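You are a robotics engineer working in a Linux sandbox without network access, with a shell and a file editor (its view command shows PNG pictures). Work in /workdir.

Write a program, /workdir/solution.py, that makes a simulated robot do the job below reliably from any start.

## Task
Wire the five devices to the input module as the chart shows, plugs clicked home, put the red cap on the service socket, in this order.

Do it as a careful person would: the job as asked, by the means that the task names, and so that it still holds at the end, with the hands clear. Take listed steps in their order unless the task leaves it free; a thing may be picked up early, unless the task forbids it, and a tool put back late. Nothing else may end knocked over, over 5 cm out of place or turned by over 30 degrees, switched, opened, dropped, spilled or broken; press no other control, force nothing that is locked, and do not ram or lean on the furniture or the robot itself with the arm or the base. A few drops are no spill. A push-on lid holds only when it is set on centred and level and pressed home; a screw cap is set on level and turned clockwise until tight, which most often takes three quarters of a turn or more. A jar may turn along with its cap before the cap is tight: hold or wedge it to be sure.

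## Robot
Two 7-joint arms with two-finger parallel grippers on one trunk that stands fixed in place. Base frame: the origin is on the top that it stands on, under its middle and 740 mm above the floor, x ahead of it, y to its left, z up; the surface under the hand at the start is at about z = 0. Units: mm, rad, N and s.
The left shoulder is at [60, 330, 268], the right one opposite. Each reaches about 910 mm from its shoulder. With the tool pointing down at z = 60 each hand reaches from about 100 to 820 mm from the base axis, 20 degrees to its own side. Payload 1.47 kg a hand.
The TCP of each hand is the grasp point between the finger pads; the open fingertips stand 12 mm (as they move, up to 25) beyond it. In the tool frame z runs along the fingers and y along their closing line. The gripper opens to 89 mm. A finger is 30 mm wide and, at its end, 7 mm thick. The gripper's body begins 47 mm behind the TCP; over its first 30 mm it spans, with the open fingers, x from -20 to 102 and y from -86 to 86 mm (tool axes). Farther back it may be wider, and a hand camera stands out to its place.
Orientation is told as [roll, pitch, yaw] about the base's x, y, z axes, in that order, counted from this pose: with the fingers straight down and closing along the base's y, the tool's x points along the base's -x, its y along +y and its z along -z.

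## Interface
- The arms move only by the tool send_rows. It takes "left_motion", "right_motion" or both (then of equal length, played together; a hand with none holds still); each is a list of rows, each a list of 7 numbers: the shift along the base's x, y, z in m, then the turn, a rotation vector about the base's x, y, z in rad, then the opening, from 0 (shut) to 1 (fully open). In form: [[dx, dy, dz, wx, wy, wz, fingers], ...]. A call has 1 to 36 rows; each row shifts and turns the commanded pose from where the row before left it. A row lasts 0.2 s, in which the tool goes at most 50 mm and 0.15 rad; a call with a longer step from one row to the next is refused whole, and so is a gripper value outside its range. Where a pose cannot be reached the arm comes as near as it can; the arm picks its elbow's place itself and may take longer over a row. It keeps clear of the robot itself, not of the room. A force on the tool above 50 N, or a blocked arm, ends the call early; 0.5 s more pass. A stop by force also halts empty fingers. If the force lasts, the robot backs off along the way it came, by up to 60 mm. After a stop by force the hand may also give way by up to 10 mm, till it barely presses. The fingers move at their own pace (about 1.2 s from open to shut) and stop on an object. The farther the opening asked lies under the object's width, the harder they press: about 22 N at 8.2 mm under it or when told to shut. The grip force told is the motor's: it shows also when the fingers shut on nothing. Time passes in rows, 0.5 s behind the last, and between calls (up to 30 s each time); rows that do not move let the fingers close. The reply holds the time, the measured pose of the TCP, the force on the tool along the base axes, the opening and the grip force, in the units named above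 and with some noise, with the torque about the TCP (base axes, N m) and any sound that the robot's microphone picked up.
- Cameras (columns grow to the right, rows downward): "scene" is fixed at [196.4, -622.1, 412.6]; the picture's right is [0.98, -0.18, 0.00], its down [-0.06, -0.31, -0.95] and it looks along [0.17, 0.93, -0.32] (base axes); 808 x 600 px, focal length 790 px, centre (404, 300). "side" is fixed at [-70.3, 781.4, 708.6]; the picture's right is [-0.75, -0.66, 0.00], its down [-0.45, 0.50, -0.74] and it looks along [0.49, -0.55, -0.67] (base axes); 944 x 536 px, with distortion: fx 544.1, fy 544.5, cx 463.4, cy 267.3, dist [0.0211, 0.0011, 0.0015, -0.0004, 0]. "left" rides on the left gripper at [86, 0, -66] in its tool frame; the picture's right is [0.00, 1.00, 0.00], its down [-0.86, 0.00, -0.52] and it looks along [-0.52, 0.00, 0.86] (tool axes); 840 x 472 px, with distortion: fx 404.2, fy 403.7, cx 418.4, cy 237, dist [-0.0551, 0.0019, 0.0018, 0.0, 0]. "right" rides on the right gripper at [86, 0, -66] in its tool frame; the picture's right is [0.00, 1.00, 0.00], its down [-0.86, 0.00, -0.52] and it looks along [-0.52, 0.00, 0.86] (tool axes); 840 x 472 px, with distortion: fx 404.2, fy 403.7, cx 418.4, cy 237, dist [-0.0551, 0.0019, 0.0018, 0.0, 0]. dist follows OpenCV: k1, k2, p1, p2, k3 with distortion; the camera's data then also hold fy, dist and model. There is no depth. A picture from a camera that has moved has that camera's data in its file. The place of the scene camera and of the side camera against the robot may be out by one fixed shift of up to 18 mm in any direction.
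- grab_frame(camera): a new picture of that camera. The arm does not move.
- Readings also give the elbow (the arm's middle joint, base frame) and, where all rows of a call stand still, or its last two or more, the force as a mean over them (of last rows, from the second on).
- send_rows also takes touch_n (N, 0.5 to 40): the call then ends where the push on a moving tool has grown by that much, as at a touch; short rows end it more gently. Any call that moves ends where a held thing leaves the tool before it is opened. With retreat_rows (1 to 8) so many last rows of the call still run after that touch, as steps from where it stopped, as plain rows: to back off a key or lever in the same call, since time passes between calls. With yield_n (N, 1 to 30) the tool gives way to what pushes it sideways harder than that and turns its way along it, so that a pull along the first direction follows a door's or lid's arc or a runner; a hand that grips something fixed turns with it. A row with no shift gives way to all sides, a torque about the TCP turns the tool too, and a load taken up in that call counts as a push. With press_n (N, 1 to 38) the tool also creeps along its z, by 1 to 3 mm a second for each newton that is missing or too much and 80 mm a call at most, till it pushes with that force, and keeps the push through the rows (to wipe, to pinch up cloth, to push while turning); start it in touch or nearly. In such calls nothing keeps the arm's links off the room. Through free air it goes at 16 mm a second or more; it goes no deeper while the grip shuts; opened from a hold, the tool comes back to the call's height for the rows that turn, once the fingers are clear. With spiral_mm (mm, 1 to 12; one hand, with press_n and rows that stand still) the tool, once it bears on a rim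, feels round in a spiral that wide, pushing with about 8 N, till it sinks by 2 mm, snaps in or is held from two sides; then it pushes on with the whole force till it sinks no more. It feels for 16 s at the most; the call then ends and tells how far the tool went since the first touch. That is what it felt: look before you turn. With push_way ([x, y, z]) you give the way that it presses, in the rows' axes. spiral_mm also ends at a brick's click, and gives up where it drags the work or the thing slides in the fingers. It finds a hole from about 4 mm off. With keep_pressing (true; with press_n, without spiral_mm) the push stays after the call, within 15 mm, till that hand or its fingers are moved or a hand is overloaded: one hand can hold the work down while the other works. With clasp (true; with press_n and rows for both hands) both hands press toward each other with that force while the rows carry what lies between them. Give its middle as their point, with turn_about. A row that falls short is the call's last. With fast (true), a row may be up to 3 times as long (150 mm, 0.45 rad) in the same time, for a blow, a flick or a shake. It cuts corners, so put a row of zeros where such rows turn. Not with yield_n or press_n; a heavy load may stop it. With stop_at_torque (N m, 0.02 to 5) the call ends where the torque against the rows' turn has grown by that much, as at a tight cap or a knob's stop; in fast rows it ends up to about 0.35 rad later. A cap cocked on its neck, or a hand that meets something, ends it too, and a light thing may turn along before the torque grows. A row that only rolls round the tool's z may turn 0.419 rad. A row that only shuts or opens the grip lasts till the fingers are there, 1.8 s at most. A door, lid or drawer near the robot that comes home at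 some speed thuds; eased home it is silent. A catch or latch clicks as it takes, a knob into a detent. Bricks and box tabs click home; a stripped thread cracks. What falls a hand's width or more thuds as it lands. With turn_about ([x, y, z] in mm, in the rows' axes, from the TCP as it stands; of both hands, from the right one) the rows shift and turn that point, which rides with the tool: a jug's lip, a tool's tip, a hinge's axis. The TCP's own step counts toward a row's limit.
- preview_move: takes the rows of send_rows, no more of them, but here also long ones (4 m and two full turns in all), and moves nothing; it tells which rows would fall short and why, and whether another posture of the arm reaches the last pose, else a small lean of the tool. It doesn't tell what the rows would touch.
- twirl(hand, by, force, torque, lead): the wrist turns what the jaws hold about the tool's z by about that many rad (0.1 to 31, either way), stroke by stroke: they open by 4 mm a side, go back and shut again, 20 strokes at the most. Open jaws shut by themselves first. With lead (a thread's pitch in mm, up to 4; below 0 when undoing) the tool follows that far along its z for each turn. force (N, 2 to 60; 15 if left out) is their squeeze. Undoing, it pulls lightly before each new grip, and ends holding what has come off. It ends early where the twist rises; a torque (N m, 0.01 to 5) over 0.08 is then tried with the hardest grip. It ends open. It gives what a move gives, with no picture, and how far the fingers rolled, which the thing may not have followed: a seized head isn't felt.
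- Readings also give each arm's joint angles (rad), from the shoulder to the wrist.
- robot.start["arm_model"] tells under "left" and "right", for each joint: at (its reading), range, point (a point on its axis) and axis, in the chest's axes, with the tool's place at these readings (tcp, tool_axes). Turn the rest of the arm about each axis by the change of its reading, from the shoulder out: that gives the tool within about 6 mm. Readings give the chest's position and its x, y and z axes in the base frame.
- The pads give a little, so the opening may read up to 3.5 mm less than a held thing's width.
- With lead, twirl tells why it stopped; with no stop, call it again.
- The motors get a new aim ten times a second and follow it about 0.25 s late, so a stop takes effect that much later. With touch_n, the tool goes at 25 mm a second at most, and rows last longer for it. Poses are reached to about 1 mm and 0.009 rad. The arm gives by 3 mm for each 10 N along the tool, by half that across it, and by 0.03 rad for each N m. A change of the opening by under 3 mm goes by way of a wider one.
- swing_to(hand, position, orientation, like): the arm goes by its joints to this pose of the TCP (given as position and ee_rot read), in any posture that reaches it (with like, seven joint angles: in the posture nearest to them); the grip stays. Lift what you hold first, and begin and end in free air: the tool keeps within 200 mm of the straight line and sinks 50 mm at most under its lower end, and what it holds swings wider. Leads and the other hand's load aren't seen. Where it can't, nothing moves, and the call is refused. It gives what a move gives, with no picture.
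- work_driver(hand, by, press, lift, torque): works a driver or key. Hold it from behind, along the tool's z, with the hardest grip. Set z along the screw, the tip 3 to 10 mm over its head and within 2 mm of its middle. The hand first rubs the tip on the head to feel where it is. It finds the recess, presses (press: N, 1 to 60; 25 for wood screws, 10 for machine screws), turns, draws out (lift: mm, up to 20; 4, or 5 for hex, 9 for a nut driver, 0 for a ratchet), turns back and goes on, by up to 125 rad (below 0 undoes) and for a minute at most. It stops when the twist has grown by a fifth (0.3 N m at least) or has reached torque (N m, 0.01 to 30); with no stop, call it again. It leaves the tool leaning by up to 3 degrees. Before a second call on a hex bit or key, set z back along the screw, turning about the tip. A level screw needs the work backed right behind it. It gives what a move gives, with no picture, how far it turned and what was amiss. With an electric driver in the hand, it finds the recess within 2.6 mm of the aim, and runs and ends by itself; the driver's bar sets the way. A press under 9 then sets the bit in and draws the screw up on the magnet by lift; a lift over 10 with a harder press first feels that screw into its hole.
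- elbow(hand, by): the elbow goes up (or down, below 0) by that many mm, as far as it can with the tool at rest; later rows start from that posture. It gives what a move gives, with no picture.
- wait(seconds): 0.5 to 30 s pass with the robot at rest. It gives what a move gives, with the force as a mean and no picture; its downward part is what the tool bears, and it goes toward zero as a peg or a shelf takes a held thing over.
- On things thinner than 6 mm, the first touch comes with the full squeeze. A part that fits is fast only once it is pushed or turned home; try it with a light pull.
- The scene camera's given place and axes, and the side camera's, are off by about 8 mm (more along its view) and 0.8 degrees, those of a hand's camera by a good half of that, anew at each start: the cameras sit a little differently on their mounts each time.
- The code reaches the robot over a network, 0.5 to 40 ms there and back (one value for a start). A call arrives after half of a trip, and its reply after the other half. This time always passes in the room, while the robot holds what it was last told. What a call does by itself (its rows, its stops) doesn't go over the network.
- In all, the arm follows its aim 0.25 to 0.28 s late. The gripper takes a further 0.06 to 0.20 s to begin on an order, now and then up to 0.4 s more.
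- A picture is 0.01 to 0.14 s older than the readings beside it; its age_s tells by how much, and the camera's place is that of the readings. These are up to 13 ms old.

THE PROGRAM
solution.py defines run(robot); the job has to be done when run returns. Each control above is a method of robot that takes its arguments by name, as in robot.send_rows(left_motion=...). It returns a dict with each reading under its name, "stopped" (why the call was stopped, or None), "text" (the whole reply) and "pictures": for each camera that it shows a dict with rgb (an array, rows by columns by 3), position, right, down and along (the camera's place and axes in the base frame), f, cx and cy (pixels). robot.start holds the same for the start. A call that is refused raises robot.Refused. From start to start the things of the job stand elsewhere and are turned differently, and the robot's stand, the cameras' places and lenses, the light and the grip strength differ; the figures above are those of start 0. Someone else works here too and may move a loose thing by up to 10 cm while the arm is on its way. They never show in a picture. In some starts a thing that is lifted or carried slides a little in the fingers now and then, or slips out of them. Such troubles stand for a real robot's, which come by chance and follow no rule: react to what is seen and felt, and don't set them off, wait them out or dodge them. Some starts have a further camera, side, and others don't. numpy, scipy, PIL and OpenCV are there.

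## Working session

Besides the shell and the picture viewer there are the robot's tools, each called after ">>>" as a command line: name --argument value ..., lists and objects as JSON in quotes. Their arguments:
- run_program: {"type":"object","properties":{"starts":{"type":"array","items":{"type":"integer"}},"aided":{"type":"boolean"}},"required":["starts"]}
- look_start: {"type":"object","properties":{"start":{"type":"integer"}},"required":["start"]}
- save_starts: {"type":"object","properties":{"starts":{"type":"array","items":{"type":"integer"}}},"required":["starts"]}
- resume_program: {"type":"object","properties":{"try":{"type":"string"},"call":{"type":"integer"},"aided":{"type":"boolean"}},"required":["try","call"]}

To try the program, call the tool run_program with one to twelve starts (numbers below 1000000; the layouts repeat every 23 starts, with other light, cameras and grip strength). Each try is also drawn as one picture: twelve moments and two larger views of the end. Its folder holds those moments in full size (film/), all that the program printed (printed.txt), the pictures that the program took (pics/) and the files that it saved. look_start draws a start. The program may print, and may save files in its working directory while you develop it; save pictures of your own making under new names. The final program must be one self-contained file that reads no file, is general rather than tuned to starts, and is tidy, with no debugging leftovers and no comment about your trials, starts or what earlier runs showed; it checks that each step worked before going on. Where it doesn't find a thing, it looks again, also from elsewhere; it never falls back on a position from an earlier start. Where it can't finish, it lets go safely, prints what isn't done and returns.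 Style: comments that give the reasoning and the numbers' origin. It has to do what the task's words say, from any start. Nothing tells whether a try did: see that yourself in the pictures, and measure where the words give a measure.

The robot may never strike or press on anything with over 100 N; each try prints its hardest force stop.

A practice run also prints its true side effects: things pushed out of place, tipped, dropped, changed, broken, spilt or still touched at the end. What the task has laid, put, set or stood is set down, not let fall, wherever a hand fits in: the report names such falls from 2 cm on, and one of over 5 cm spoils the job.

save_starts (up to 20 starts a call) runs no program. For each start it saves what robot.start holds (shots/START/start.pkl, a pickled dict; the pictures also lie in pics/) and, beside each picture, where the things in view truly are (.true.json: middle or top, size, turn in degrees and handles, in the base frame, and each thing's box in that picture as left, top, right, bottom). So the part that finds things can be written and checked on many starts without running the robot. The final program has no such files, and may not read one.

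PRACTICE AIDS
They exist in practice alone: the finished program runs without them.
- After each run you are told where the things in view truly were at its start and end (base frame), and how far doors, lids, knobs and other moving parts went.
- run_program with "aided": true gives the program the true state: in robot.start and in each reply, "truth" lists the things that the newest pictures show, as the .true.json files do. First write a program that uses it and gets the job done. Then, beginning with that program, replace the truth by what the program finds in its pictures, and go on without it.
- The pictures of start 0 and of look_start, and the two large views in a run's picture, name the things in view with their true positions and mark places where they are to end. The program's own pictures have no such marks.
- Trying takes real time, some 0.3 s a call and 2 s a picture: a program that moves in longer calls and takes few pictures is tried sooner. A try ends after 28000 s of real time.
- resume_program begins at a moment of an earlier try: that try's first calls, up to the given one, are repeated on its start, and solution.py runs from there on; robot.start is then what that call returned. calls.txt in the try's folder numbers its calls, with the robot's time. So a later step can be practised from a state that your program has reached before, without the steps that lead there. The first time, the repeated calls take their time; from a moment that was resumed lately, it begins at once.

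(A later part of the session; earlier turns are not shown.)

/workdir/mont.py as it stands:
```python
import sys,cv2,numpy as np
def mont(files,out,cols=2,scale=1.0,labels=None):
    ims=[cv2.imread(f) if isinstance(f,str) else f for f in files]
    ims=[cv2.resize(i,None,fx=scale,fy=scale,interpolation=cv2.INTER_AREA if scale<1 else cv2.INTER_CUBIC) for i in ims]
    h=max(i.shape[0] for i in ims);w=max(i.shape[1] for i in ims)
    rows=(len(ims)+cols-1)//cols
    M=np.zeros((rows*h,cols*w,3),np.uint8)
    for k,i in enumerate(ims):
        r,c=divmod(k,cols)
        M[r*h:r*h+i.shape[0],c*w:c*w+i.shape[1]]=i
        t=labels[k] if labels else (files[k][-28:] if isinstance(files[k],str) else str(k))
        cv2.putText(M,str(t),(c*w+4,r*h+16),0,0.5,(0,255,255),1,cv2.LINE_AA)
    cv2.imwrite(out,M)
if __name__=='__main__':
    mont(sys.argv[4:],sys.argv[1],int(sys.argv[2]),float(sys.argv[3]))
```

>>> run_program --starts '[111,112,113,114,115,116,117,118,119,120,121,122]' --aided false

```text
start 111: the program ran to its end; ended at 563 s after 313 calls; force stops 0; side effects: none; picture: runs/038_start111/film.png
truly, at the start (base frame, mm): yellow lead middle [248.0, 411.0, 3.0]; yellow plug middle [373.0, 410.0, 8.0], turned -111.0 degrees; yellow plug middle [340.0, 328.0, 8.0], turned -111.0 degrees; orange lead middle [222.0, 80.0, 3.0]; orange plug middle [338.0, 128.0, 8.0], turned -87.0 degrees; orange plug middle [340.0, 40.0, 8.0], turned -88.0 degrees; purple lead middle [240.0, 126.0, 4.0]; purple plug middle [353.0, 180.0, 8.0], turned -85.0 degrees; purple plug middle [361.0, 92.0, 8.0], turned -85.0 degrees; black lead middle [240.0, -32.0, 3.0]; black plug middle [364.0, -17.0, 8.0], turned -104.0 degrees; black plug middle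 [343.0, -103.0, 8.0], turned -104.0 degrees; blue lead middle [183.0, -168.0, 3.0]; blue plug middle [308.0, -169.0, 8.0], turned -111.0 degrees; blue plug middle [277.0, -251.0, 8.0], turned -111.0 degrees; service socket middle [452.0, 100.0, 90.0], turned -90.0 degrees
truly, at the end (base frame, mm): yellow lead middle [305.0, 293.0, 24.0]; yellow plug middle [413.0, 390.0, 45.0], turned -89.0 degrees; yellow plug middle [412.0, 200.0, 45.0], turned -91.0 degrees; orange lead middle [313.0, 30.0, 25.0]; orange plug middle [412.0, 150.0, 45.0], turned -90.0 degrees; orange plug middle [412.0, -90.0, 45.0], turned -90.0 degrees; purple lead middle [306.0, 201.0, 25.0]; purple plug middle [413.0, 300.0, 45.0], turned -90.0 degrees; purple plug middle [413.0, 100.0, 45.0], turned -90.0 degrees; black lead middle [310.0, -59.0, 23.0]; black plug middle [412.0, 50.0, 46.0], turned -90.0 degrees; black plug middle [412.0, -170.0, 45.0], turned -90.0 degrees; blue lead middle [315.0, -126.0, 28.0]; blue plug middle [412.0, 0.0, 45.0], turned -90.0 degrees; blue plug middle [412.0, -250.0, 45.0], turned -90.0 degrees; service socket middle [452.0, 100.0, 90.0], turned -90.0 degrees
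All ten plugs are home and the cap is on.

start 112: the program ran to its end; ended at 637 s after 347 calls; force stops 0; side effects: none; picture: runs/038_start112/film.png
truly, at the start (base frame, mm): yellow lead middle [220.0, 522.0, 3.0]; yellow plug middle [344.0, 537.0, 8.0], turned -104.0 degrees; yellow plug middle [323.0, 451.0, 8.0], turned -104.0 degrees; orange lead middle [248.0, 252.0, 3.0]; orange plug middle [374.0, 255.0, 8.0], turned -106.0 degrees; orange plug middle [343.0, 173.0, 8.0], turned -110.0 degrees; purple lead middle [220.0, 329.0, 5.0]; purple plug middle [320.0, 403.0, 8.0], turned -70.0 degrees; purple plug middle [341.0, 331.0, 8.0], turned -73.0 degrees; black lead middle [252.0, 65.0, 3.0]; black plug middle [369.0, 111.0, 8.0], turned -89.0 degrees; black plug middle [370.0, 24.0, 8.0], turned -89.0 degrees; blue lead middle [200.0, -83.0, 3.0]; blue plug middle [293.0, 0.0, 8.0], turned -69.0 degrees; blue plug middle [325.0, -82.0, 8.0], turned -69.0 degrees; service socket middle [452.0, 250.0, 90.0], turned -90.0 degrees
truly, at the end (base frame, mm): yellow lead middle [305.0, 445.0, 24.0]; yellow plug middle [412.0, 540.0, 46.0], turned -90.0 degrees; yellow plug middle [412.0, 350.0, 46.0], turned -90.0 degrees; orange lead middle [313.0, 181.0, 26.0]; orange plug middle [412.0, 300.0, 45.0], turned -90.0 degrees; orange plug middle [412.0, 60.0, 46.0], turned -91.0 degrees; purple lead middle [306.0, 350.0, 24.0]; purple plug middle [412.0, 450.0, 45.0], turned -89.0 degrees; purple plug middle [412.0, 250.0, 45.0], turned -91.0 degrees; black lead middle [310.0, 90.0, 24.0]; black plug middle [412.0, 200.0, 46.0], turned -90.0 degrees; black plug middle [412.0, -20.0, 46.0], turned -90.0 degrees; blue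 lead middle [315.0, 26.0, 29.0]; blue plug middle [412.0, 150.0, 45.0], turned -90.0 degrees; blue plug middle [412.0, -100.0, 46.0], turned -90.0 degrees; service socket middle [452.0, 250.0, 90.0], turned -90.0 degrees
Setback: stopped in row 8 (left hand): the held thing left the tool; the commanded pose is now the measured one.
All ten plugs are home and the cap is on.

start 113: the program ran to its end; ended at 522 s after 301 calls; force stops 0; side effects: none; picture: runs/038_start113/film.png
truly, at the start (base frame, mm): yellow lead middle [238.0, 280.0, 3.0]; yellow plug middle [362.0, 295.0, 8.0], turned -104.0 degrees; yellow plug middle [340.0, 209.0, 8.0], turned -104.0 degrees; orange lead middle [249.0, -25.0, 3.0]; orange plug middle [366.0, 22.0, 8.0], turned -89.0 degrees; orange plug middle [366.0, -67.0, 8.0], turned -88.0 degrees; purple lead middle [248.0, -7.0, 4.0]; purple plug middle [355.0, 63.0, 8.0], turned -78.0 degrees; purple plug middle [369.0, -25.0, 8.0], turned -78.0 degrees; black lead middle [205.0, -166.0, 3.0]; black plug middle [323.0, -124.0, 8.0], turned -91.0 degrees; black plug middle [321.0, -212.0, 8.0], turned -91.0 degrees; blue lead middle [253.0, -380.0, 3.0]; blue plug middle [338.0, -288.0, 8.0], turned -63.0 degrees; blue plug middle [377.0, -367.0, 8.0], turned -63.0 degrees; service socket middle [452.0, 0.0, 90.0], turned -90.0 degrees
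truly, at the end (base frame, mm): yellow lead middle [305.0, 195.0, 24.0]; yellow plug middle [412.0, 290.0, 45.0], turned -90.0 degrees; yellow plug middle [412.0, 100.0, 45.0], turned -91.0 degrees; orange lead middle [313.0, -70.0, 26.0]; orange plug middle [412.0, 50.0, 45.0], turned -90.0 degrees; orange plug middle [412.0, -190.0, 46.0], turned -90.0 degrees; purple lead middle [305.0, 101.0, 29.0]; purple plug middle [412.0, 200.0, 45.0], turned -90.0 degrees; purple plug middle [412.0, 0.0, 46.0], turned -90.0 degrees; black lead middle [310.0, -159.0, 24.0]; black plug middle [412.0, -50.0, 45.0], turned -90.0 degrees; black plug middle [412.0, -270.0, 46.0], turned -90.0 degrees; blue lead middle [314.0, -225.0, 32.0]; blue plug middle [412.0, -100.0, 46.0], turned -89.0 degrees; blue plug middle [412.0, -350.0, 46.0], turned -91.0 degrees; service socket middle [452.0, 0.0, 90.0], turned -90.0 degrees
All ten plugs are home and the cap is on.

start 114: the program ran to its end; ended at 594 s after 328 calls; force stops 0; side effects: none; picture: runs/038_start114/film.png
truly, at the start (base frame, mm): yellow lead middle [232.0, 305.0, 3.0]; yellow plug middle [317.0, 398.0, 8.0], turned -63.0 degrees; yellow plug middle [356.0, 319.0, 8.0], turned -63.0 degrees; orange lead middle [248.0, 63.0, 4.0]; orange plug middle [365.0, 108.0, 8.0], turned -90.0 degrees; orange plug middle [365.0, 20.0, 8.0], turned -90.0 degrees; purple lead middle [220.0, 90.0, 3.0]; purple plug middle [329.0, 152.0, 8.0], turned -81.0 degrees; purple plug middle [343.0, 65.0, 8.0], turned -81.0 degrees; black lead middle [238.0, -70.0, 3.0]; black plug middle [352.0, -17.0, 8.0], turned -86.0 degrees; black plug middle [358.0, -105.0, 8.0], turned -86.0 degrees;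 blue lead middle [204.0, -202.0, 3.0]; blue plug middle [317.0, -147.0, 8.0], turned -85.0 degrees; blue plug middle [325.0, -235.0, 8.0], turned -85.0 degrees; service socket middle [452.0, 100.0, 90.0], turned -90.0 degrees
truly, at the end (base frame, mm): yellow lead middle [305.0, 295.0, 24.0]; yellow plug middle [412.0, 390.0, 46.0], turned -90.0 degrees; yellow plug middle [412.0, 200.0, 45.0], turned -90.0 degrees; orange lead middle [313.0, 30.0, 28.0]; orange plug middle [412.0, 150.0, 46.0], turned -90.0 degrees; orange plug middle [412.0, -90.0, 46.0], turned -90.0 degrees; purple lead middle [306.0, 201.0, 26.0]; purple plug middle [412.0, 300.0, 46.0], turned -90.0 degrees; purple plug middle [412.0, 100.0, 46.0], turned -90.0 degrees; black lead middle [311.0, -66.0, 26.0]; black plug middle [412.0, 50.0, 46.0], turned -90.0 degrees; black plug middle [412.0, -170.0, 46.0], turned -90.0 degrees; blue lead middle [316.0, -126.0, 27.0]; blue plug middle [412.0, 0.0, 46.0], turned -89.0 degrees; blue plug middle [412.0, -250.0, 45.0], turned -90.0 degrees; service socket middle [452.0, 100.0, 90.0], turned -90.0 degrees
All ten plugs are home and the cap is on.

start 115: the program ran to its end; ended at 585 s after 318 calls; force stops 0; side effects: none; picture: runs/038_start115/film.png
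truly, at the start (base frame, mm): yellow lead middle [182.0, 536.0, 3.0]; yellow plug middle [307.0, 546.0, 8.0], turned -106.0 degrees; yellow plug middle [282.0, 461.0, 8.0], turned -106.0 degrees; orange lead middle [260.0, 314.0, 4.0]; orange plug middle [380.0, 350.0, 8.0], turned -89.0 degrees; orange plug middle [373.0, 271.0, 8.0], turned -93.0 degrees; purple lead middle [260.0, 340.0, 3.0]; purple plug middle [362.0, 401.0, 8.0], turned -80.0 degrees; purple plug middle [390.0, 316.0, 8.0], turned -85.0 degrees; black lead middle [155.0, 177.0, 3.0]; black plug middle [272.0, 221.0, 8.0], turned -90.0 degrees; black plug middle [272.0, 134.0, 8.0], turned -90.0 degrees; blue lead middle [248.0, -7.0, 3.0]; blue plug middle [372.0, 5.0, 8.0], turned -105.0 degrees; blue plug middle [349.0, -80.0, 8.0], turned -105.0 degrees; service socket middle [452.0, 250.0, 90.0], turned -90.0 degrees
truly, at the end (base frame, mm): yellow lead middle [306.0, 444.0, 24.0]; yellow plug middle [413.0, 540.0, 46.0], turned -90.0 degrees; yellow plug middle [412.0, 350.0, 46.0], turned -90.0 degrees; orange lead middle [312.0, 180.0, 30.0]; orange plug middle [412.0, 300.0, 46.0], turned -89.0 degrees; orange plug middle [412.0, 60.0, 46.0], turned -90.0 degrees; purple lead middle [307.0, 350.0, 24.0]; purple plug middle [413.0, 450.0, 45.0], turned -90.0 degrees; purple plug middle [412.0, 250.0, 45.0], turned -90.0 degrees; black lead middle [310.0, 91.0, 24.0]; black plug middle [413.0, 200.0, 45.0], turned -90.0 degrees; black plug middle [412.0, -20.0, 46.0], turned -91.0 degrees; blue lead middle [315.0, 24.0, 27.0]; blue plug middle [413.0, 150.0, 45.0], turned -90.0 degrees; blue plug middle [412.0, -100.0, 45.0], turned -90.0 degrees; service socket middle [452.0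, 250.0, 90.0], turned -90.0 degrees
All ten plugs are home and the cap is on.

start 116: the program ran to its end; ended at 505 s after 286 calls; force stops 0; side effects: none; picture: runs/038_start116/film.png
truly, at the start (base frame, mm): yellow lead middle [241.0, 303.0, 3.0]; yellow plug middle [337.0, 384.0, 8.0], turned -71.0 degrees; yellow plug middle [366.0, 301.0, 8.0], turned -71.0 degrees; orange lead middle [236.0, 200.0, 6.0]; orange plug middle [363.0, 212.0, 8.0], turned -98.0 degrees; orange plug middle [337.0, 139.0, 8.0], turned -107.0 degrees; purple lead middle [247.0, 193.0, 3.0]; purple plug middle [351.0, 253.0, 8.0], turned -81.0 degrees; purple plug middle [375.0, 167.0, 8.0], turned -86.0 degrees; black lead middle [201.0, 77.0, 3.0]; black plug middle [325.0, 59.0, 8.0], turned -117.0 degrees; black plug middle [283.0, -15.0, 8.0], turned -121.0 degrees; blue lead middle [242.0, -196.0, 3.0]; blue plug middle [358.0, -150.0, 8.0], turned -89.0 degrees; blue plug middle [360.0, -238.0, 8.0], turned -89.0 degrees; service socket middle [452.0, 100.0, 90.0], turned -90.0 degrees
truly, at the end (base frame, mm): yellow lead middle [306.0, 294.0, 25.0]; yellow plug middle [412.0, 390.0, 46.0], turned -88.0 degrees; yellow plug middle [412.0, 200.0, 46.0], turned -90.0 degrees; orange lead middle [312.0, 32.0, 30.0]; orange plug middle [412.0, 151.0, 46.0], turned -92.0 degrees; orange plug middle [412.0, -90.0, 46.0], turned -90.0 degrees; purple lead middle [307.0, 200.0, 24.0]; purple plug middle [412.0, 300.0, 46.0], turned -90.0 degrees; purple plug middle [412.0, 100.0, 45.0], turned -90.0 degrees; black lead middle [310.0, -61.0, 25.0]; black plug middle [412.0, 50.0, 46.0], turned -89.0 degrees; black plug middle [412.0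, -170.0, 46.0], turned -90.0 degrees; blue lead middle [316.0, -126.0, 27.0]; blue plug middle [412.0, 0.0, 46.0], turned -89.0 degrees; blue plug middle [412.0, -250.0, 46.0], turned -90.0 degrees; service socket middle [452.0, 100.0, 90.0], turned -90.0 degrees
All ten plugs are home and the cap is on.

start 117: the program ran to its end; ended at 606 s after 335 calls; force stops 0; side effects: none; picture: runs/038_start117/film.png
truly, at the start (base frame, mm): yellow lead middle [257.0, 429.0, 3.0]; yellow plug middle [382.0, 425.0, 8.0], turned -113.0 degrees; yellow plug middle [348.0, 344.0, 8.0], turned -113.0 degrees; orange lead middle [237.0, 157.0, 4.0]; orange plug middle [358.0, 193.0, 8.0], turned -89.0 degrees; orange plug middle [350.0, 111.0, 8.0], turned -96.0 degrees; purple lead middle [259.0, 191.0, 3.0]; purple plug middle [371.0, 240.0, 8.0], turned -95.0 degrees; purple plug middle [380.0, 150.0, 8.0], turned -86.0 degrees; black lead middle [177.0, -30.0, 3.0]; black plug middle [298.0, 1.0, 8.0], turned -96.0 degrees; black plug middle [289.0, -86.0, 8.0], turned -96.0 degrees; blue lead middle [185.0, -176.0, 3.0]; blue plug middle [309.0, -178.0, 8.0], turned -112.0 degrees; blue plug middle [277.0, -259.0, 8.0], turned -111.0 degrees; service socket middle [452.0, 100.0, 90.0], turned -90.0 degrees
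truly, at the end (base frame, mm): yellow lead middle [306.0, 294.0, 25.0]; yellow plug middle [412.0, 390.0, 46.0], turned -89.0 degrees; yellow plug middle [412.0, 200.0, 46.0], turned -90.0 degrees; orange lead middle [313.0, 31.0, 28.0]; orange plug middle [412.0, 150.0, 45.0], turned -90.0 degrees; orange plug middle [412.0, -90.0, 46.0], turned -90.0 degrees; purple lead middle [307.0, 200.0, 24.0]; purple plug middle [412.0, 300.0, 46.0], turned -90.0 degrees; purple plug middle [412.0, 100.0, 46.0], turned -91.0 degrees; black lead middle [310.0, -60.0, 24.0]; black plug middle [412.0, 50.0, 45.0], turned -90.0 degrees; black plug middle [412.0, -171.0, 46.0], turned -89.0 degrees; blue lead middle [316.0, -125.0, 25.0]; blue plug middle [412.0, 0.0, 45.0], turned -90.0 degrees; blue plug middle [412.0, -250.0, 45.0], turned -90.0 degrees; service socket middle [452.0, 100.0, 90.0], turned -90.0 degrees
All ten plugs are home and the cap is on.

start 118: the program ran to its end; ended at 576 s after 316 calls; force stops 0; side effects: none; picture: runs/038_start118/film.png
truly, at the start (base frame, mm): yellow lead middle [253.0, 343.0, 3.0]; yellow plug middle [363.0, 402.0, 8.0], turned -83.0 degrees; yellow plug middle [374.0, 314.0, 8.0], turned -83.0 degrees; orange lead middle [251.0, 28.0, 3.0]; orange plug middle [342.0, 114.0, 8.0], turned -67.0 degrees; orange plug middle [376.0, 33.0, 8.0], turned -67.0 degrees; purple lead middle [229.0, 242.0, 3.0]; purple plug middle [352.0, 265.0, 8.0], turned -100.0 degrees; purple plug middle [336.0, 178.0, 8.0], turned -100.0 degrees; black lead middle [229.0, -83.0, 3.0]; black plug middle [338.0, -21.0, 8.0], turned -81.0 degrees; black plug middle [351.0, -108.0, 8.0], turned -81.0 degrees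; blue lead middle [176.0, -126.0, 5.0]; blue plug middle [296.0, -161.0, 8.0], turned -128.0 degrees; blue plug middle [243.0, -231.0, 8.0], turned -127.0 degrees; service socket middle [452.0, 100.0, 90.0], turned -90.0 degrees
truly, at the end (base frame, mm): yellow lead middle [305.0, 294.0, 24.0]; yellow plug middle [413.0, 390.0, 45.0], turned -90.0 degrees; yellow plug middle [412.0, 200.0, 46.0], turned -90.0 degrees; orange lead middle [313.0, 30.0, 26.0]; orange plug middle [413.0, 150.0, 45.0], turned -90.0 degrees; orange plug middle [412.0, -90.0, 46.0], turned -90.0 degrees; purple lead middle [307.0, 200.0, 24.0]; purple plug middle [412.0, 300.0, 45.0], turned -90.0 degrees; purple plug middle [412.0, 100.0, 46.0], turned -90.0 degrees; black lead middle [310.0, -61.0, 25.0]; black plug middle [412.0, 50.0, 46.0], turned -90.0 degrees; black plug middle [412.0, -170.0, 46.0], turned -90.0 degrees; blue lead middle [314.0, -125.0, 29.0]; blue plug middle [412.0, 0.0, 46.0], turned -89.0 degrees; blue plug middle [412.0, -250.0, 46.0], turned -90.0 degrees; service socket middle [452.0, 100.0, 90.0], turned -90.0 degrees
All ten plugs are home and the cap is on.

start 119: the program ran to its end; ended at 571 s after 323 calls; force stops 0; side effects: none; picture: runs/038_start119/film.png
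truly, at the start (base frame, mm): yellow lead middle [259.0, 285.0, 3.0]; yellow plug middle [373.0, 335.0, 8.0], turned -87.0 degrees; yellow plug middle [378.0, 247.0, 8.0], turned -87.0 degrees; orange lead middle [225.0, -5.0, 4.0]; orange plug middle [346.0, 19.0, 8.0], turned -99.0 degrees; orange plug middle [334.0, -70.0, 8.0], turned -100.0 degrees; purple lead middle [254.0, 29.0, 3.0]; purple plug middle [371.0, 71.0, 8.0], turned -91.0 degrees; purple plug middle [371.0, -18.0, 8.0], turned -92.0 degrees; black lead middle [198.0, -119.0, 3.0]; black plug middle [323.0, -116.0, 8.0], turned -109.0 degrees; black plug middle [294.0, -199.0, 8.0], turned -109.0 degrees; blue lead middle [241.0, -307.0, 3.0]; blue plug middle [359.0, -268.0, 8.0], turned -92.0 degrees; blue plug middle [356.0, -356.0, 8.0], turned -92.0 degrees; service socket middle [452.0, 0.0, 90.0], turned -90.0 degrees
truly, at the end (base frame, mm): yellow lead middle [305.0, 195.0, 25.0]; yellow plug middle [412.0, 291.0, 46.0], turned -90.0 degrees; yellow plug middle [412.0, 100.0, 46.0], turned -91.0 degrees; orange lead middle [312.0, -69.0, 28.0]; orange plug middle [412.0, 50.0, 45.0], turned -91.0 degrees; orange plug middle [412.0, -190.0, 45.0], turned -90.0 degrees; purple lead middle [307.0, 101.0, 24.0]; purple plug middle [412.0, 200.0, 46.0], turned -90.0 degrees; purple plug middle [412.0, 0.0, 46.0], turned -91.0 degrees; black lead middle [310.0, -159.0, 24.0]; black plug middle [412.0, -50.0, 46.0], turned -90.0 degrees; black plug middle [412.0, -270.0, 46.0], turned -90.0 degrees; blue lead middle [314.0, -226.0, 31.0]; blue plug middle [412.0, -100.0, 46.0], turned -89.0 degrees; blue plug middle [412.0, -350.0, 46.0], turned -90.0 degrees; service socket middle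 [452.0, 0.0, 90.0], turned -90.0 degrees
All ten plugs are home and the cap is on.

start 120: the program ran to its end; ended at 822 s after 451 calls; force stops 0; side effects: none; picture: runs/038_start120/film.png
truly, at the start (base frame, mm): yellow lead middle [218.0, 411.0, 3.0]; yellow plug middle [342.0, 401.0, 8.0], turned -115.0 degrees; yellow plug middle [305.0, 322.0, 8.0], turned -115.0 degrees; orange lead middle [242.0, 26.0, 3.0]; orange plug middle [339.0, 106.0, 8.0], turned -71.0 degrees; orange plug middle [367.0, 22.0, 8.0], turned -71.0 degrees; purple lead middle [230.0, 250.0, 3.0]; purple plug middle [353.0, 272.0, 8.0], turned -100.0 degrees; purple plug middle [337.0, 186.0, 8.0], turned -100.0 degrees; black lead middle [252.0, -92.0, 3.0]; black plug middle [364.0, -37.0, 8.0], turned -84.0 degrees; black plug middle [373.0, -124.0, 8.0], turned -84.0 degrees; blue lead middle [165.0, -203.0, 3.0]; blue plug middle [282.0, -162.0, 8.0], turned -91.0 degrees; blue plug middle [280.0, -250.0, 8.0], turned -91.0 degrees; service socket middle [452.0, 100.0, 90.0], turned -90.0 degrees
truly, at the end (base frame, mm): yellow lead middle [305.0, 294.0, 24.0]; yellow plug middle [412.0, 390.0, 46.0], turned -89.0 degrees; yellow plug middle [412.0, 200.0, 46.0], turned -90.0 degrees; orange lead middle [313.0, 32.0, 22.0]; orange plug middle [412.0, 150.0, 46.0], turned -90.0 degrees; orange plug middle [412.0, -89.0, 44.0], turned -93.0 degrees; purple lead middle [307.0, 200.0, 24.0]; purple plug middle [412.0, 300.0, 45.0], turned -90.0 degrees; purple plug middle [412.0, 100.0, 46.0], turned -90.0 degrees; black lead middle [311.0, -67.0, 24.0]; black plug middle [412.0, 50.0, 45.0], turned -90.0 degrees; black plug middle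 [412.0, -170.0, 45.0], turned -89.0 degrees; blue lead middle [316.0, -126.0, 25.0]; blue plug middle [412.0, 0.0, 46.0], turned -89.0 degrees; blue plug middle [412.0, -250.0, 45.0], turned -90.0 degrees; service socket middle [452.0, 100.0, 90.0], turned -90.0 degrees
Setback: something is in the fingers' way to the black plug.
Setback: something is in the fingers' way to the black plug.
Setback: something is in the fingers' way to the black plug.
The plug in CAMERA is not quite home.
The plug in VOYANT is not quite home.
The plug in VOYANT is not quite home.
All ten plugs are home and the cap is on.

start 121: the program ran to its end; ended at 513 s after 286 calls; force stops 1, the hardest at 50 N; side effects: none; picture: runs/038_start121/film.png
truly, at the start (base frame, mm): yellow lead middle [238.0, 323.0, 3.0]; yellow plug middle [324.0, 415.0, 8.0], turned -64.0 degrees; yellow plug middle [362.0, 335.0, 8.0], turned -64.0 degrees; orange lead middle [219.0, 79.0, 4.0]; orange plug middle [343.0, 110.0, 8.0], turned -93.0 degrees; orange plug middle [327.0, 24.0, 8.0], turned -96.0 degrees; purple lead middle [257.0, 131.0, 3.0]; purple plug middle [378.0, 162.0, 8.0], turned -96.0 degrees; purple plug middle [369.0, 75.0, 8.0], turned -96.0 degrees; black lead middle [225.0, -88.0, 3.0]; black plug middle [338.0, -35.0, 8.0], turned -86.0 degrees; black plug middle [345.0, -123.0, 8.0], turned -86.0 degrees; blue lead middle [256.0, -295.0, 3.0]; blue plug middle [337.0, -200.0, 8.0], turned -61.0 degrees; blue plug middle [379.0, -277.0, 8.0], turned -61.0 degrees; service socket middle [452.0, 100.0, 90.0], turned -90.0 degrees
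truly, at the end (base frame, mm): yellow lead middle [305.0, 294.0, 24.0]; yellow plug middle [412.0, 390.0, 46.0], turned -89.0 degrees; yellow plug middle [412.0, 200.0, 45.0], turned -91.0 degrees; orange lead middle [312.0, 30.0, 29.0]; orange plug middle [412.0, 150.0, 46.0], turned -90.0 degrees; orange plug middle [412.0, -90.0, 45.0], turned -90.0 degrees; purple lead middle [307.0, 201.0, 24.0]; purple plug middle [412.0, 300.0, 45.0], turned -90.0 degrees; purple plug middle [412.0, 100.0, 46.0], turned -90.0 degrees; black lead middle [310.0, -59.0, 23.0]; black plug middle [412.0, 50.0, 46.0], turned -90.0 degrees; black plug middle [412.0, -170.0, 44.0], turned -90.0 degrees; blue lead middle [315.0, -126.0, 29.0]; blue plug middle [412.0, 0.0, 46.0], turned -89.0 degrees; blue plug middle [412.0, -250.0, 45.0], turned -90.0 degrees; service socket middle [452.0, 100.0, 90.0], turned -90.0 degrees
All ten plugs are home and the cap is on.

start 122: the program ran to its end; ended at 670 s after 380 calls; force stops 0; side effects: none; picture: runs/038_start122/film.png
truly, at the start (base frame, mm): yellow lead middle [193.0, 214.0, 4.0]; yellow plug middle [294.0, 287.0, 8.0], turned -74.0 degrees; yellow plug middle [317.0, 203.0, 8.0], turned -75.0 degrees; orange lead middle [205.0, -25.0, 3.0]; orange plug middle [326.0, 7.0, 8.0], turned -96.0 degrees; orange plug middle [317.0, -81.0, 8.0], turned -96.0 degrees; purple lead middle [231.0, 142.0, 4.0]; purple plug middle [355.0, 148.0, 8.0], turned -108.0 degrees; purple plug middle [328.0, 64.0, 8.0], turned -109.0 degrees; black lead middle [206.0, -187.0, 3.0]; black plug middle [320.0, -137.0, 8.0], turned -87.0 degrees; black plug middle [325.0, -224.0, 8.0], turned -87.0 degrees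; blue lead middle [228.0, -316.0, 3.0]; blue plug middle [346.0, -277.0, 8.0], turned -93.0 degrees; blue plug middle [342.0, -365.0, 8.0], turned -93.0 degrees; service socket middle [452.0, 0.0, 90.0], turned -90.0 degrees
truly, at the end (base frame, mm): yellow lead middle [307.0, 189.0, 24.0]; yellow plug middle [413.0, 290.0, 45.0], turned -90.0 degrees; yellow plug middle [412.0, 100.0, 46.0], turned -90.0 degrees; orange lead middle [313.0, -71.0, 25.0]; orange plug middle [412.0, 50.0, 45.0], turned -89.0 degrees; orange plug middle [412.0, -190.0, 46.0], turned -89.0 degrees; purple lead middle [308.0, 103.0, 24.0]; purple plug middle [412.0, 200.0, 45.0], turned -90.0 degrees; purple plug middle [412.0, 0.0, 46.0], turned -90.0 degrees; black lead middle [310.0, -160.0, 24.0]; black plug middle [412.0, -50.0, 46.0], turned -90.0 degrees; black plug middle [412.0, -270.0, 46.0], turned -90.0 degrees; blue lead middle [314.0, -227.0, 30.0]; blue plug middle [412.0, -100.0, 46.0], turned -89.0 degrees; blue plug middle [412.0, -350.0, 46.0], turned -90.0 degrees; service socket middle [452.0, 0.0, 90.0], turned -90.0 degrees
Setback: the fingers missed the yellow cable.
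All ten plugs are home and the cap is on.
```

```bash
cd /workdir && md5sum solution.py && ls runs/038_start111 runs/038_start111/film; ls runs/038_start111/pics | tail -4; python3 - <<'EOF'
import glob,cv2
from mont import mont
ims=[];lab=[]
for s in range(111,123):
    f=sorted(glob.glob(f'runs/038_start{s}/pics/*.png'))[-1]
    ims.append(cv2.imread(f));lab.append(f'{s} {f.split("/")[-1]}')
mont(ims,'v/a.png',4,0.58,lab)
EOF
```

```text
b93be9931bce3f01a9b263b61ec5b684  solution.py
runs/038_start111:
calls.txt
film
film.png
pics
printed.txt
solution.py

runs/038_start111/film:
00_0s.png
01_23s.png
02_66s.png
03_95s.png
04_134s.png
05_168s.png
06_204s.png
07_254s.png
08_318s.png
09_395s.png
10_466s.png
11_563s.png
341_right.json
341_right.png
352_right.json
352_right.png
```

View /workdir/v/a.png

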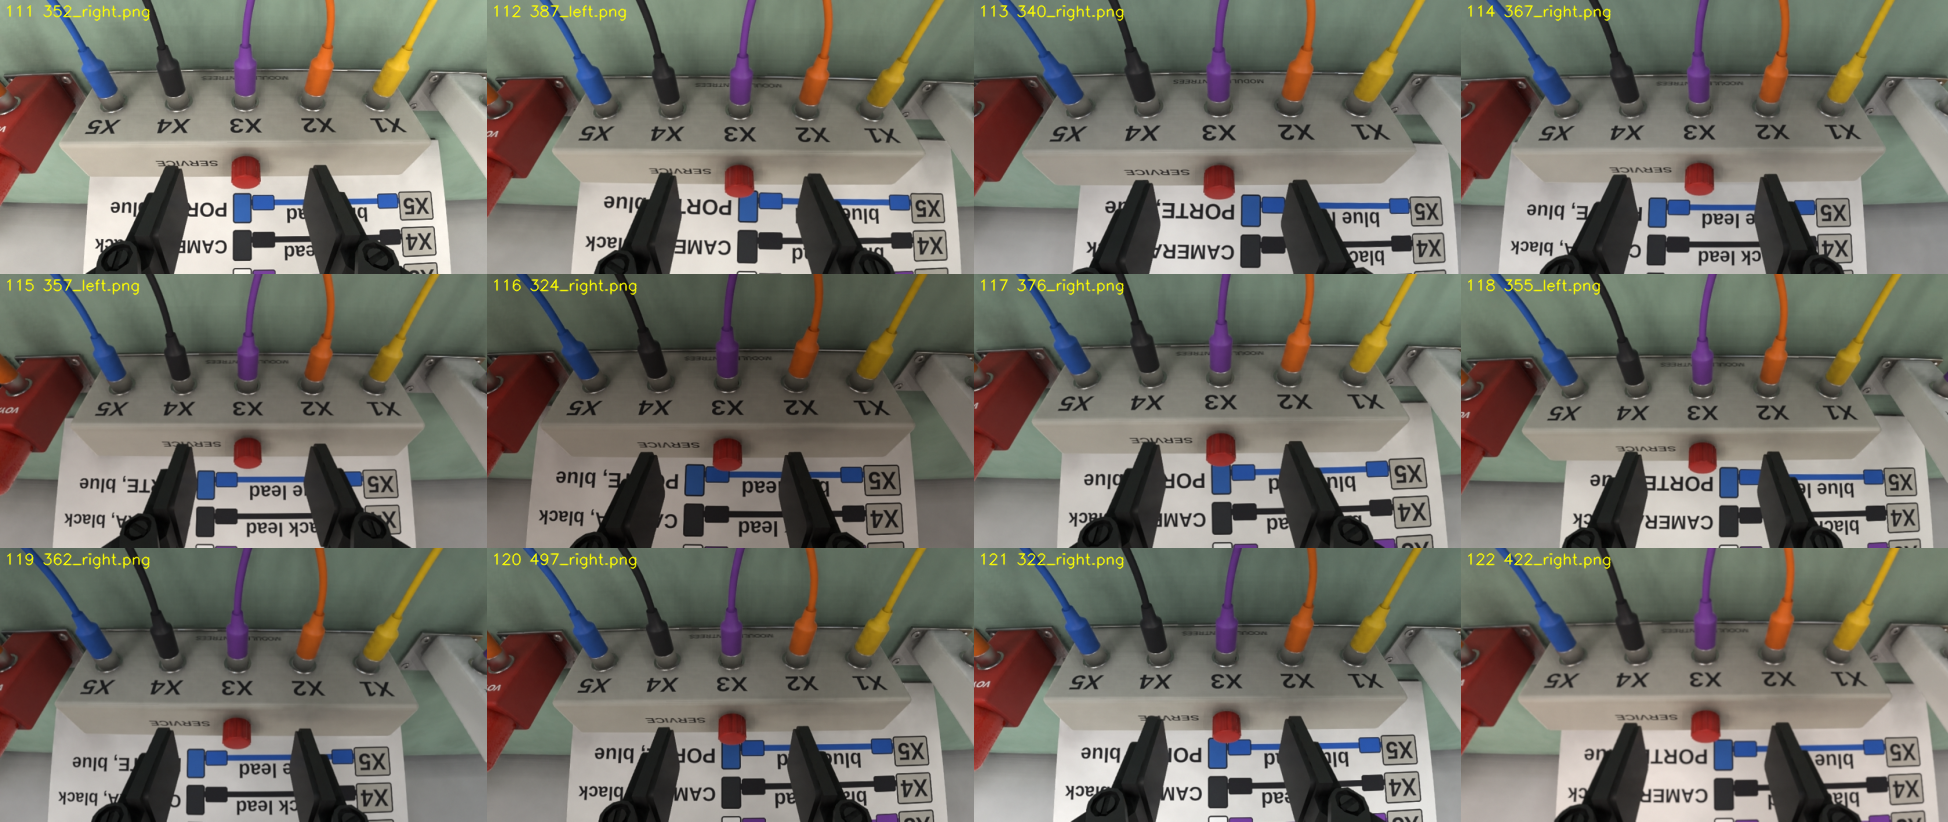

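View /workdir/runs/038_start120/film.png

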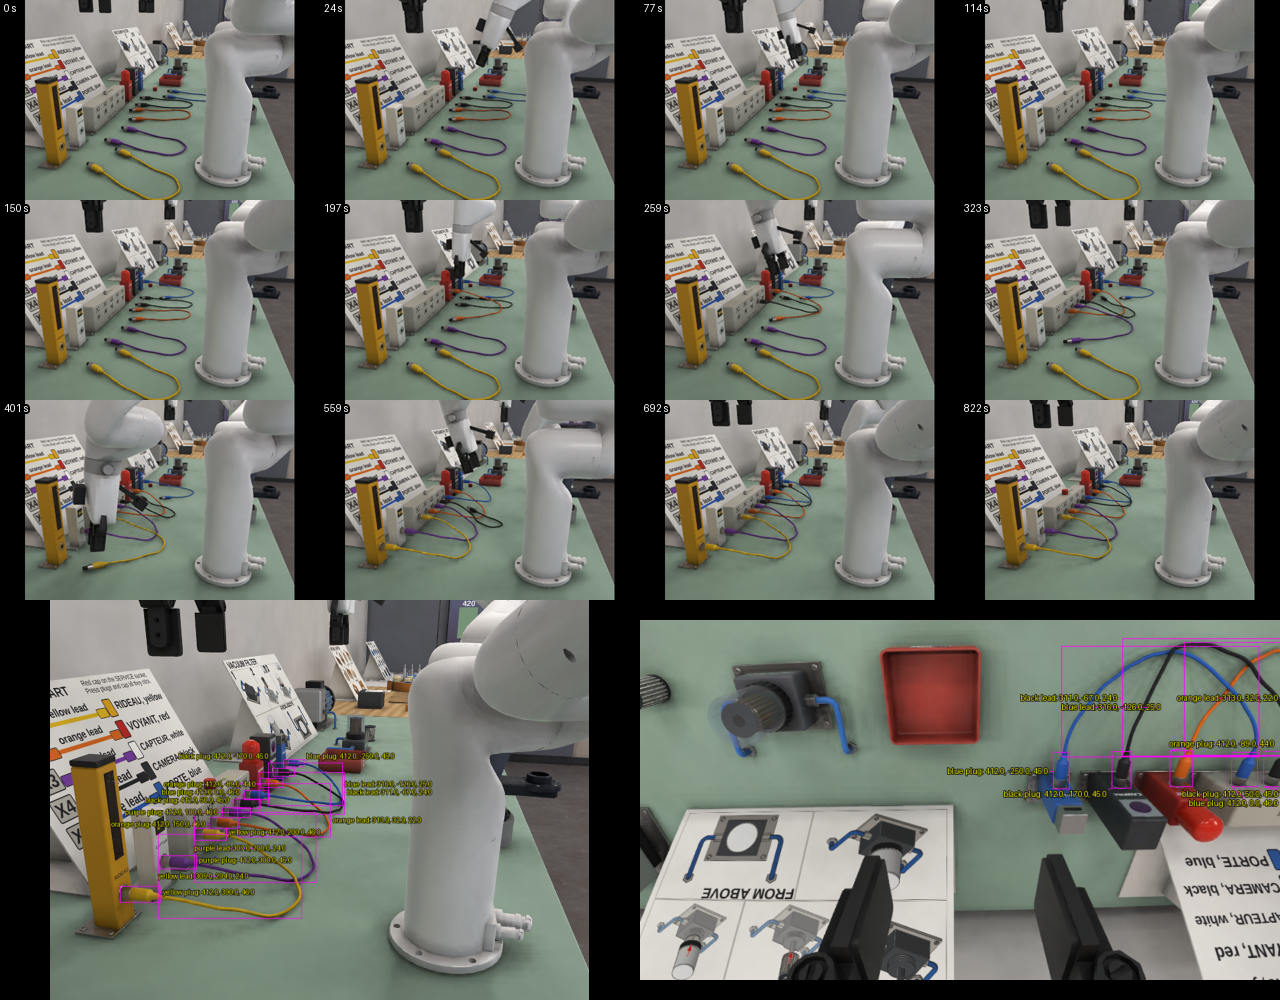

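```bash
cd /workdir && head -5 runs/038_start121/calls.txt | cut -c1-250; grep -n -i "stop\|snap\|pop\|thud" runs/038_start121/calls.txt | cut -c1-220 | tail -30; tail -14 runs/038_start121/calls.txt | cut -c1-200
```

```text
1 2.4 s send_rows
2 5.0 s send_rows
3 8.3 s send_rows
4 8.4 s grab_frame
5 10.0 s preview_move
273 484.0 s send_rows
274 490.3 s send_rows
275 490.4 s grab_frame
276 491.9 s send_rows
277 498.1 s send_rows
278 499.0 s send_rows
279 500.3 s send_rows
280 502.1 s send_rows
281 505.0 s send_rows
282 506.3 s swing_to
283 506.4 s preview_move
284 509.9 s send_rows
285 509.9 s grab_frame
286 513.2 s send_rows
```

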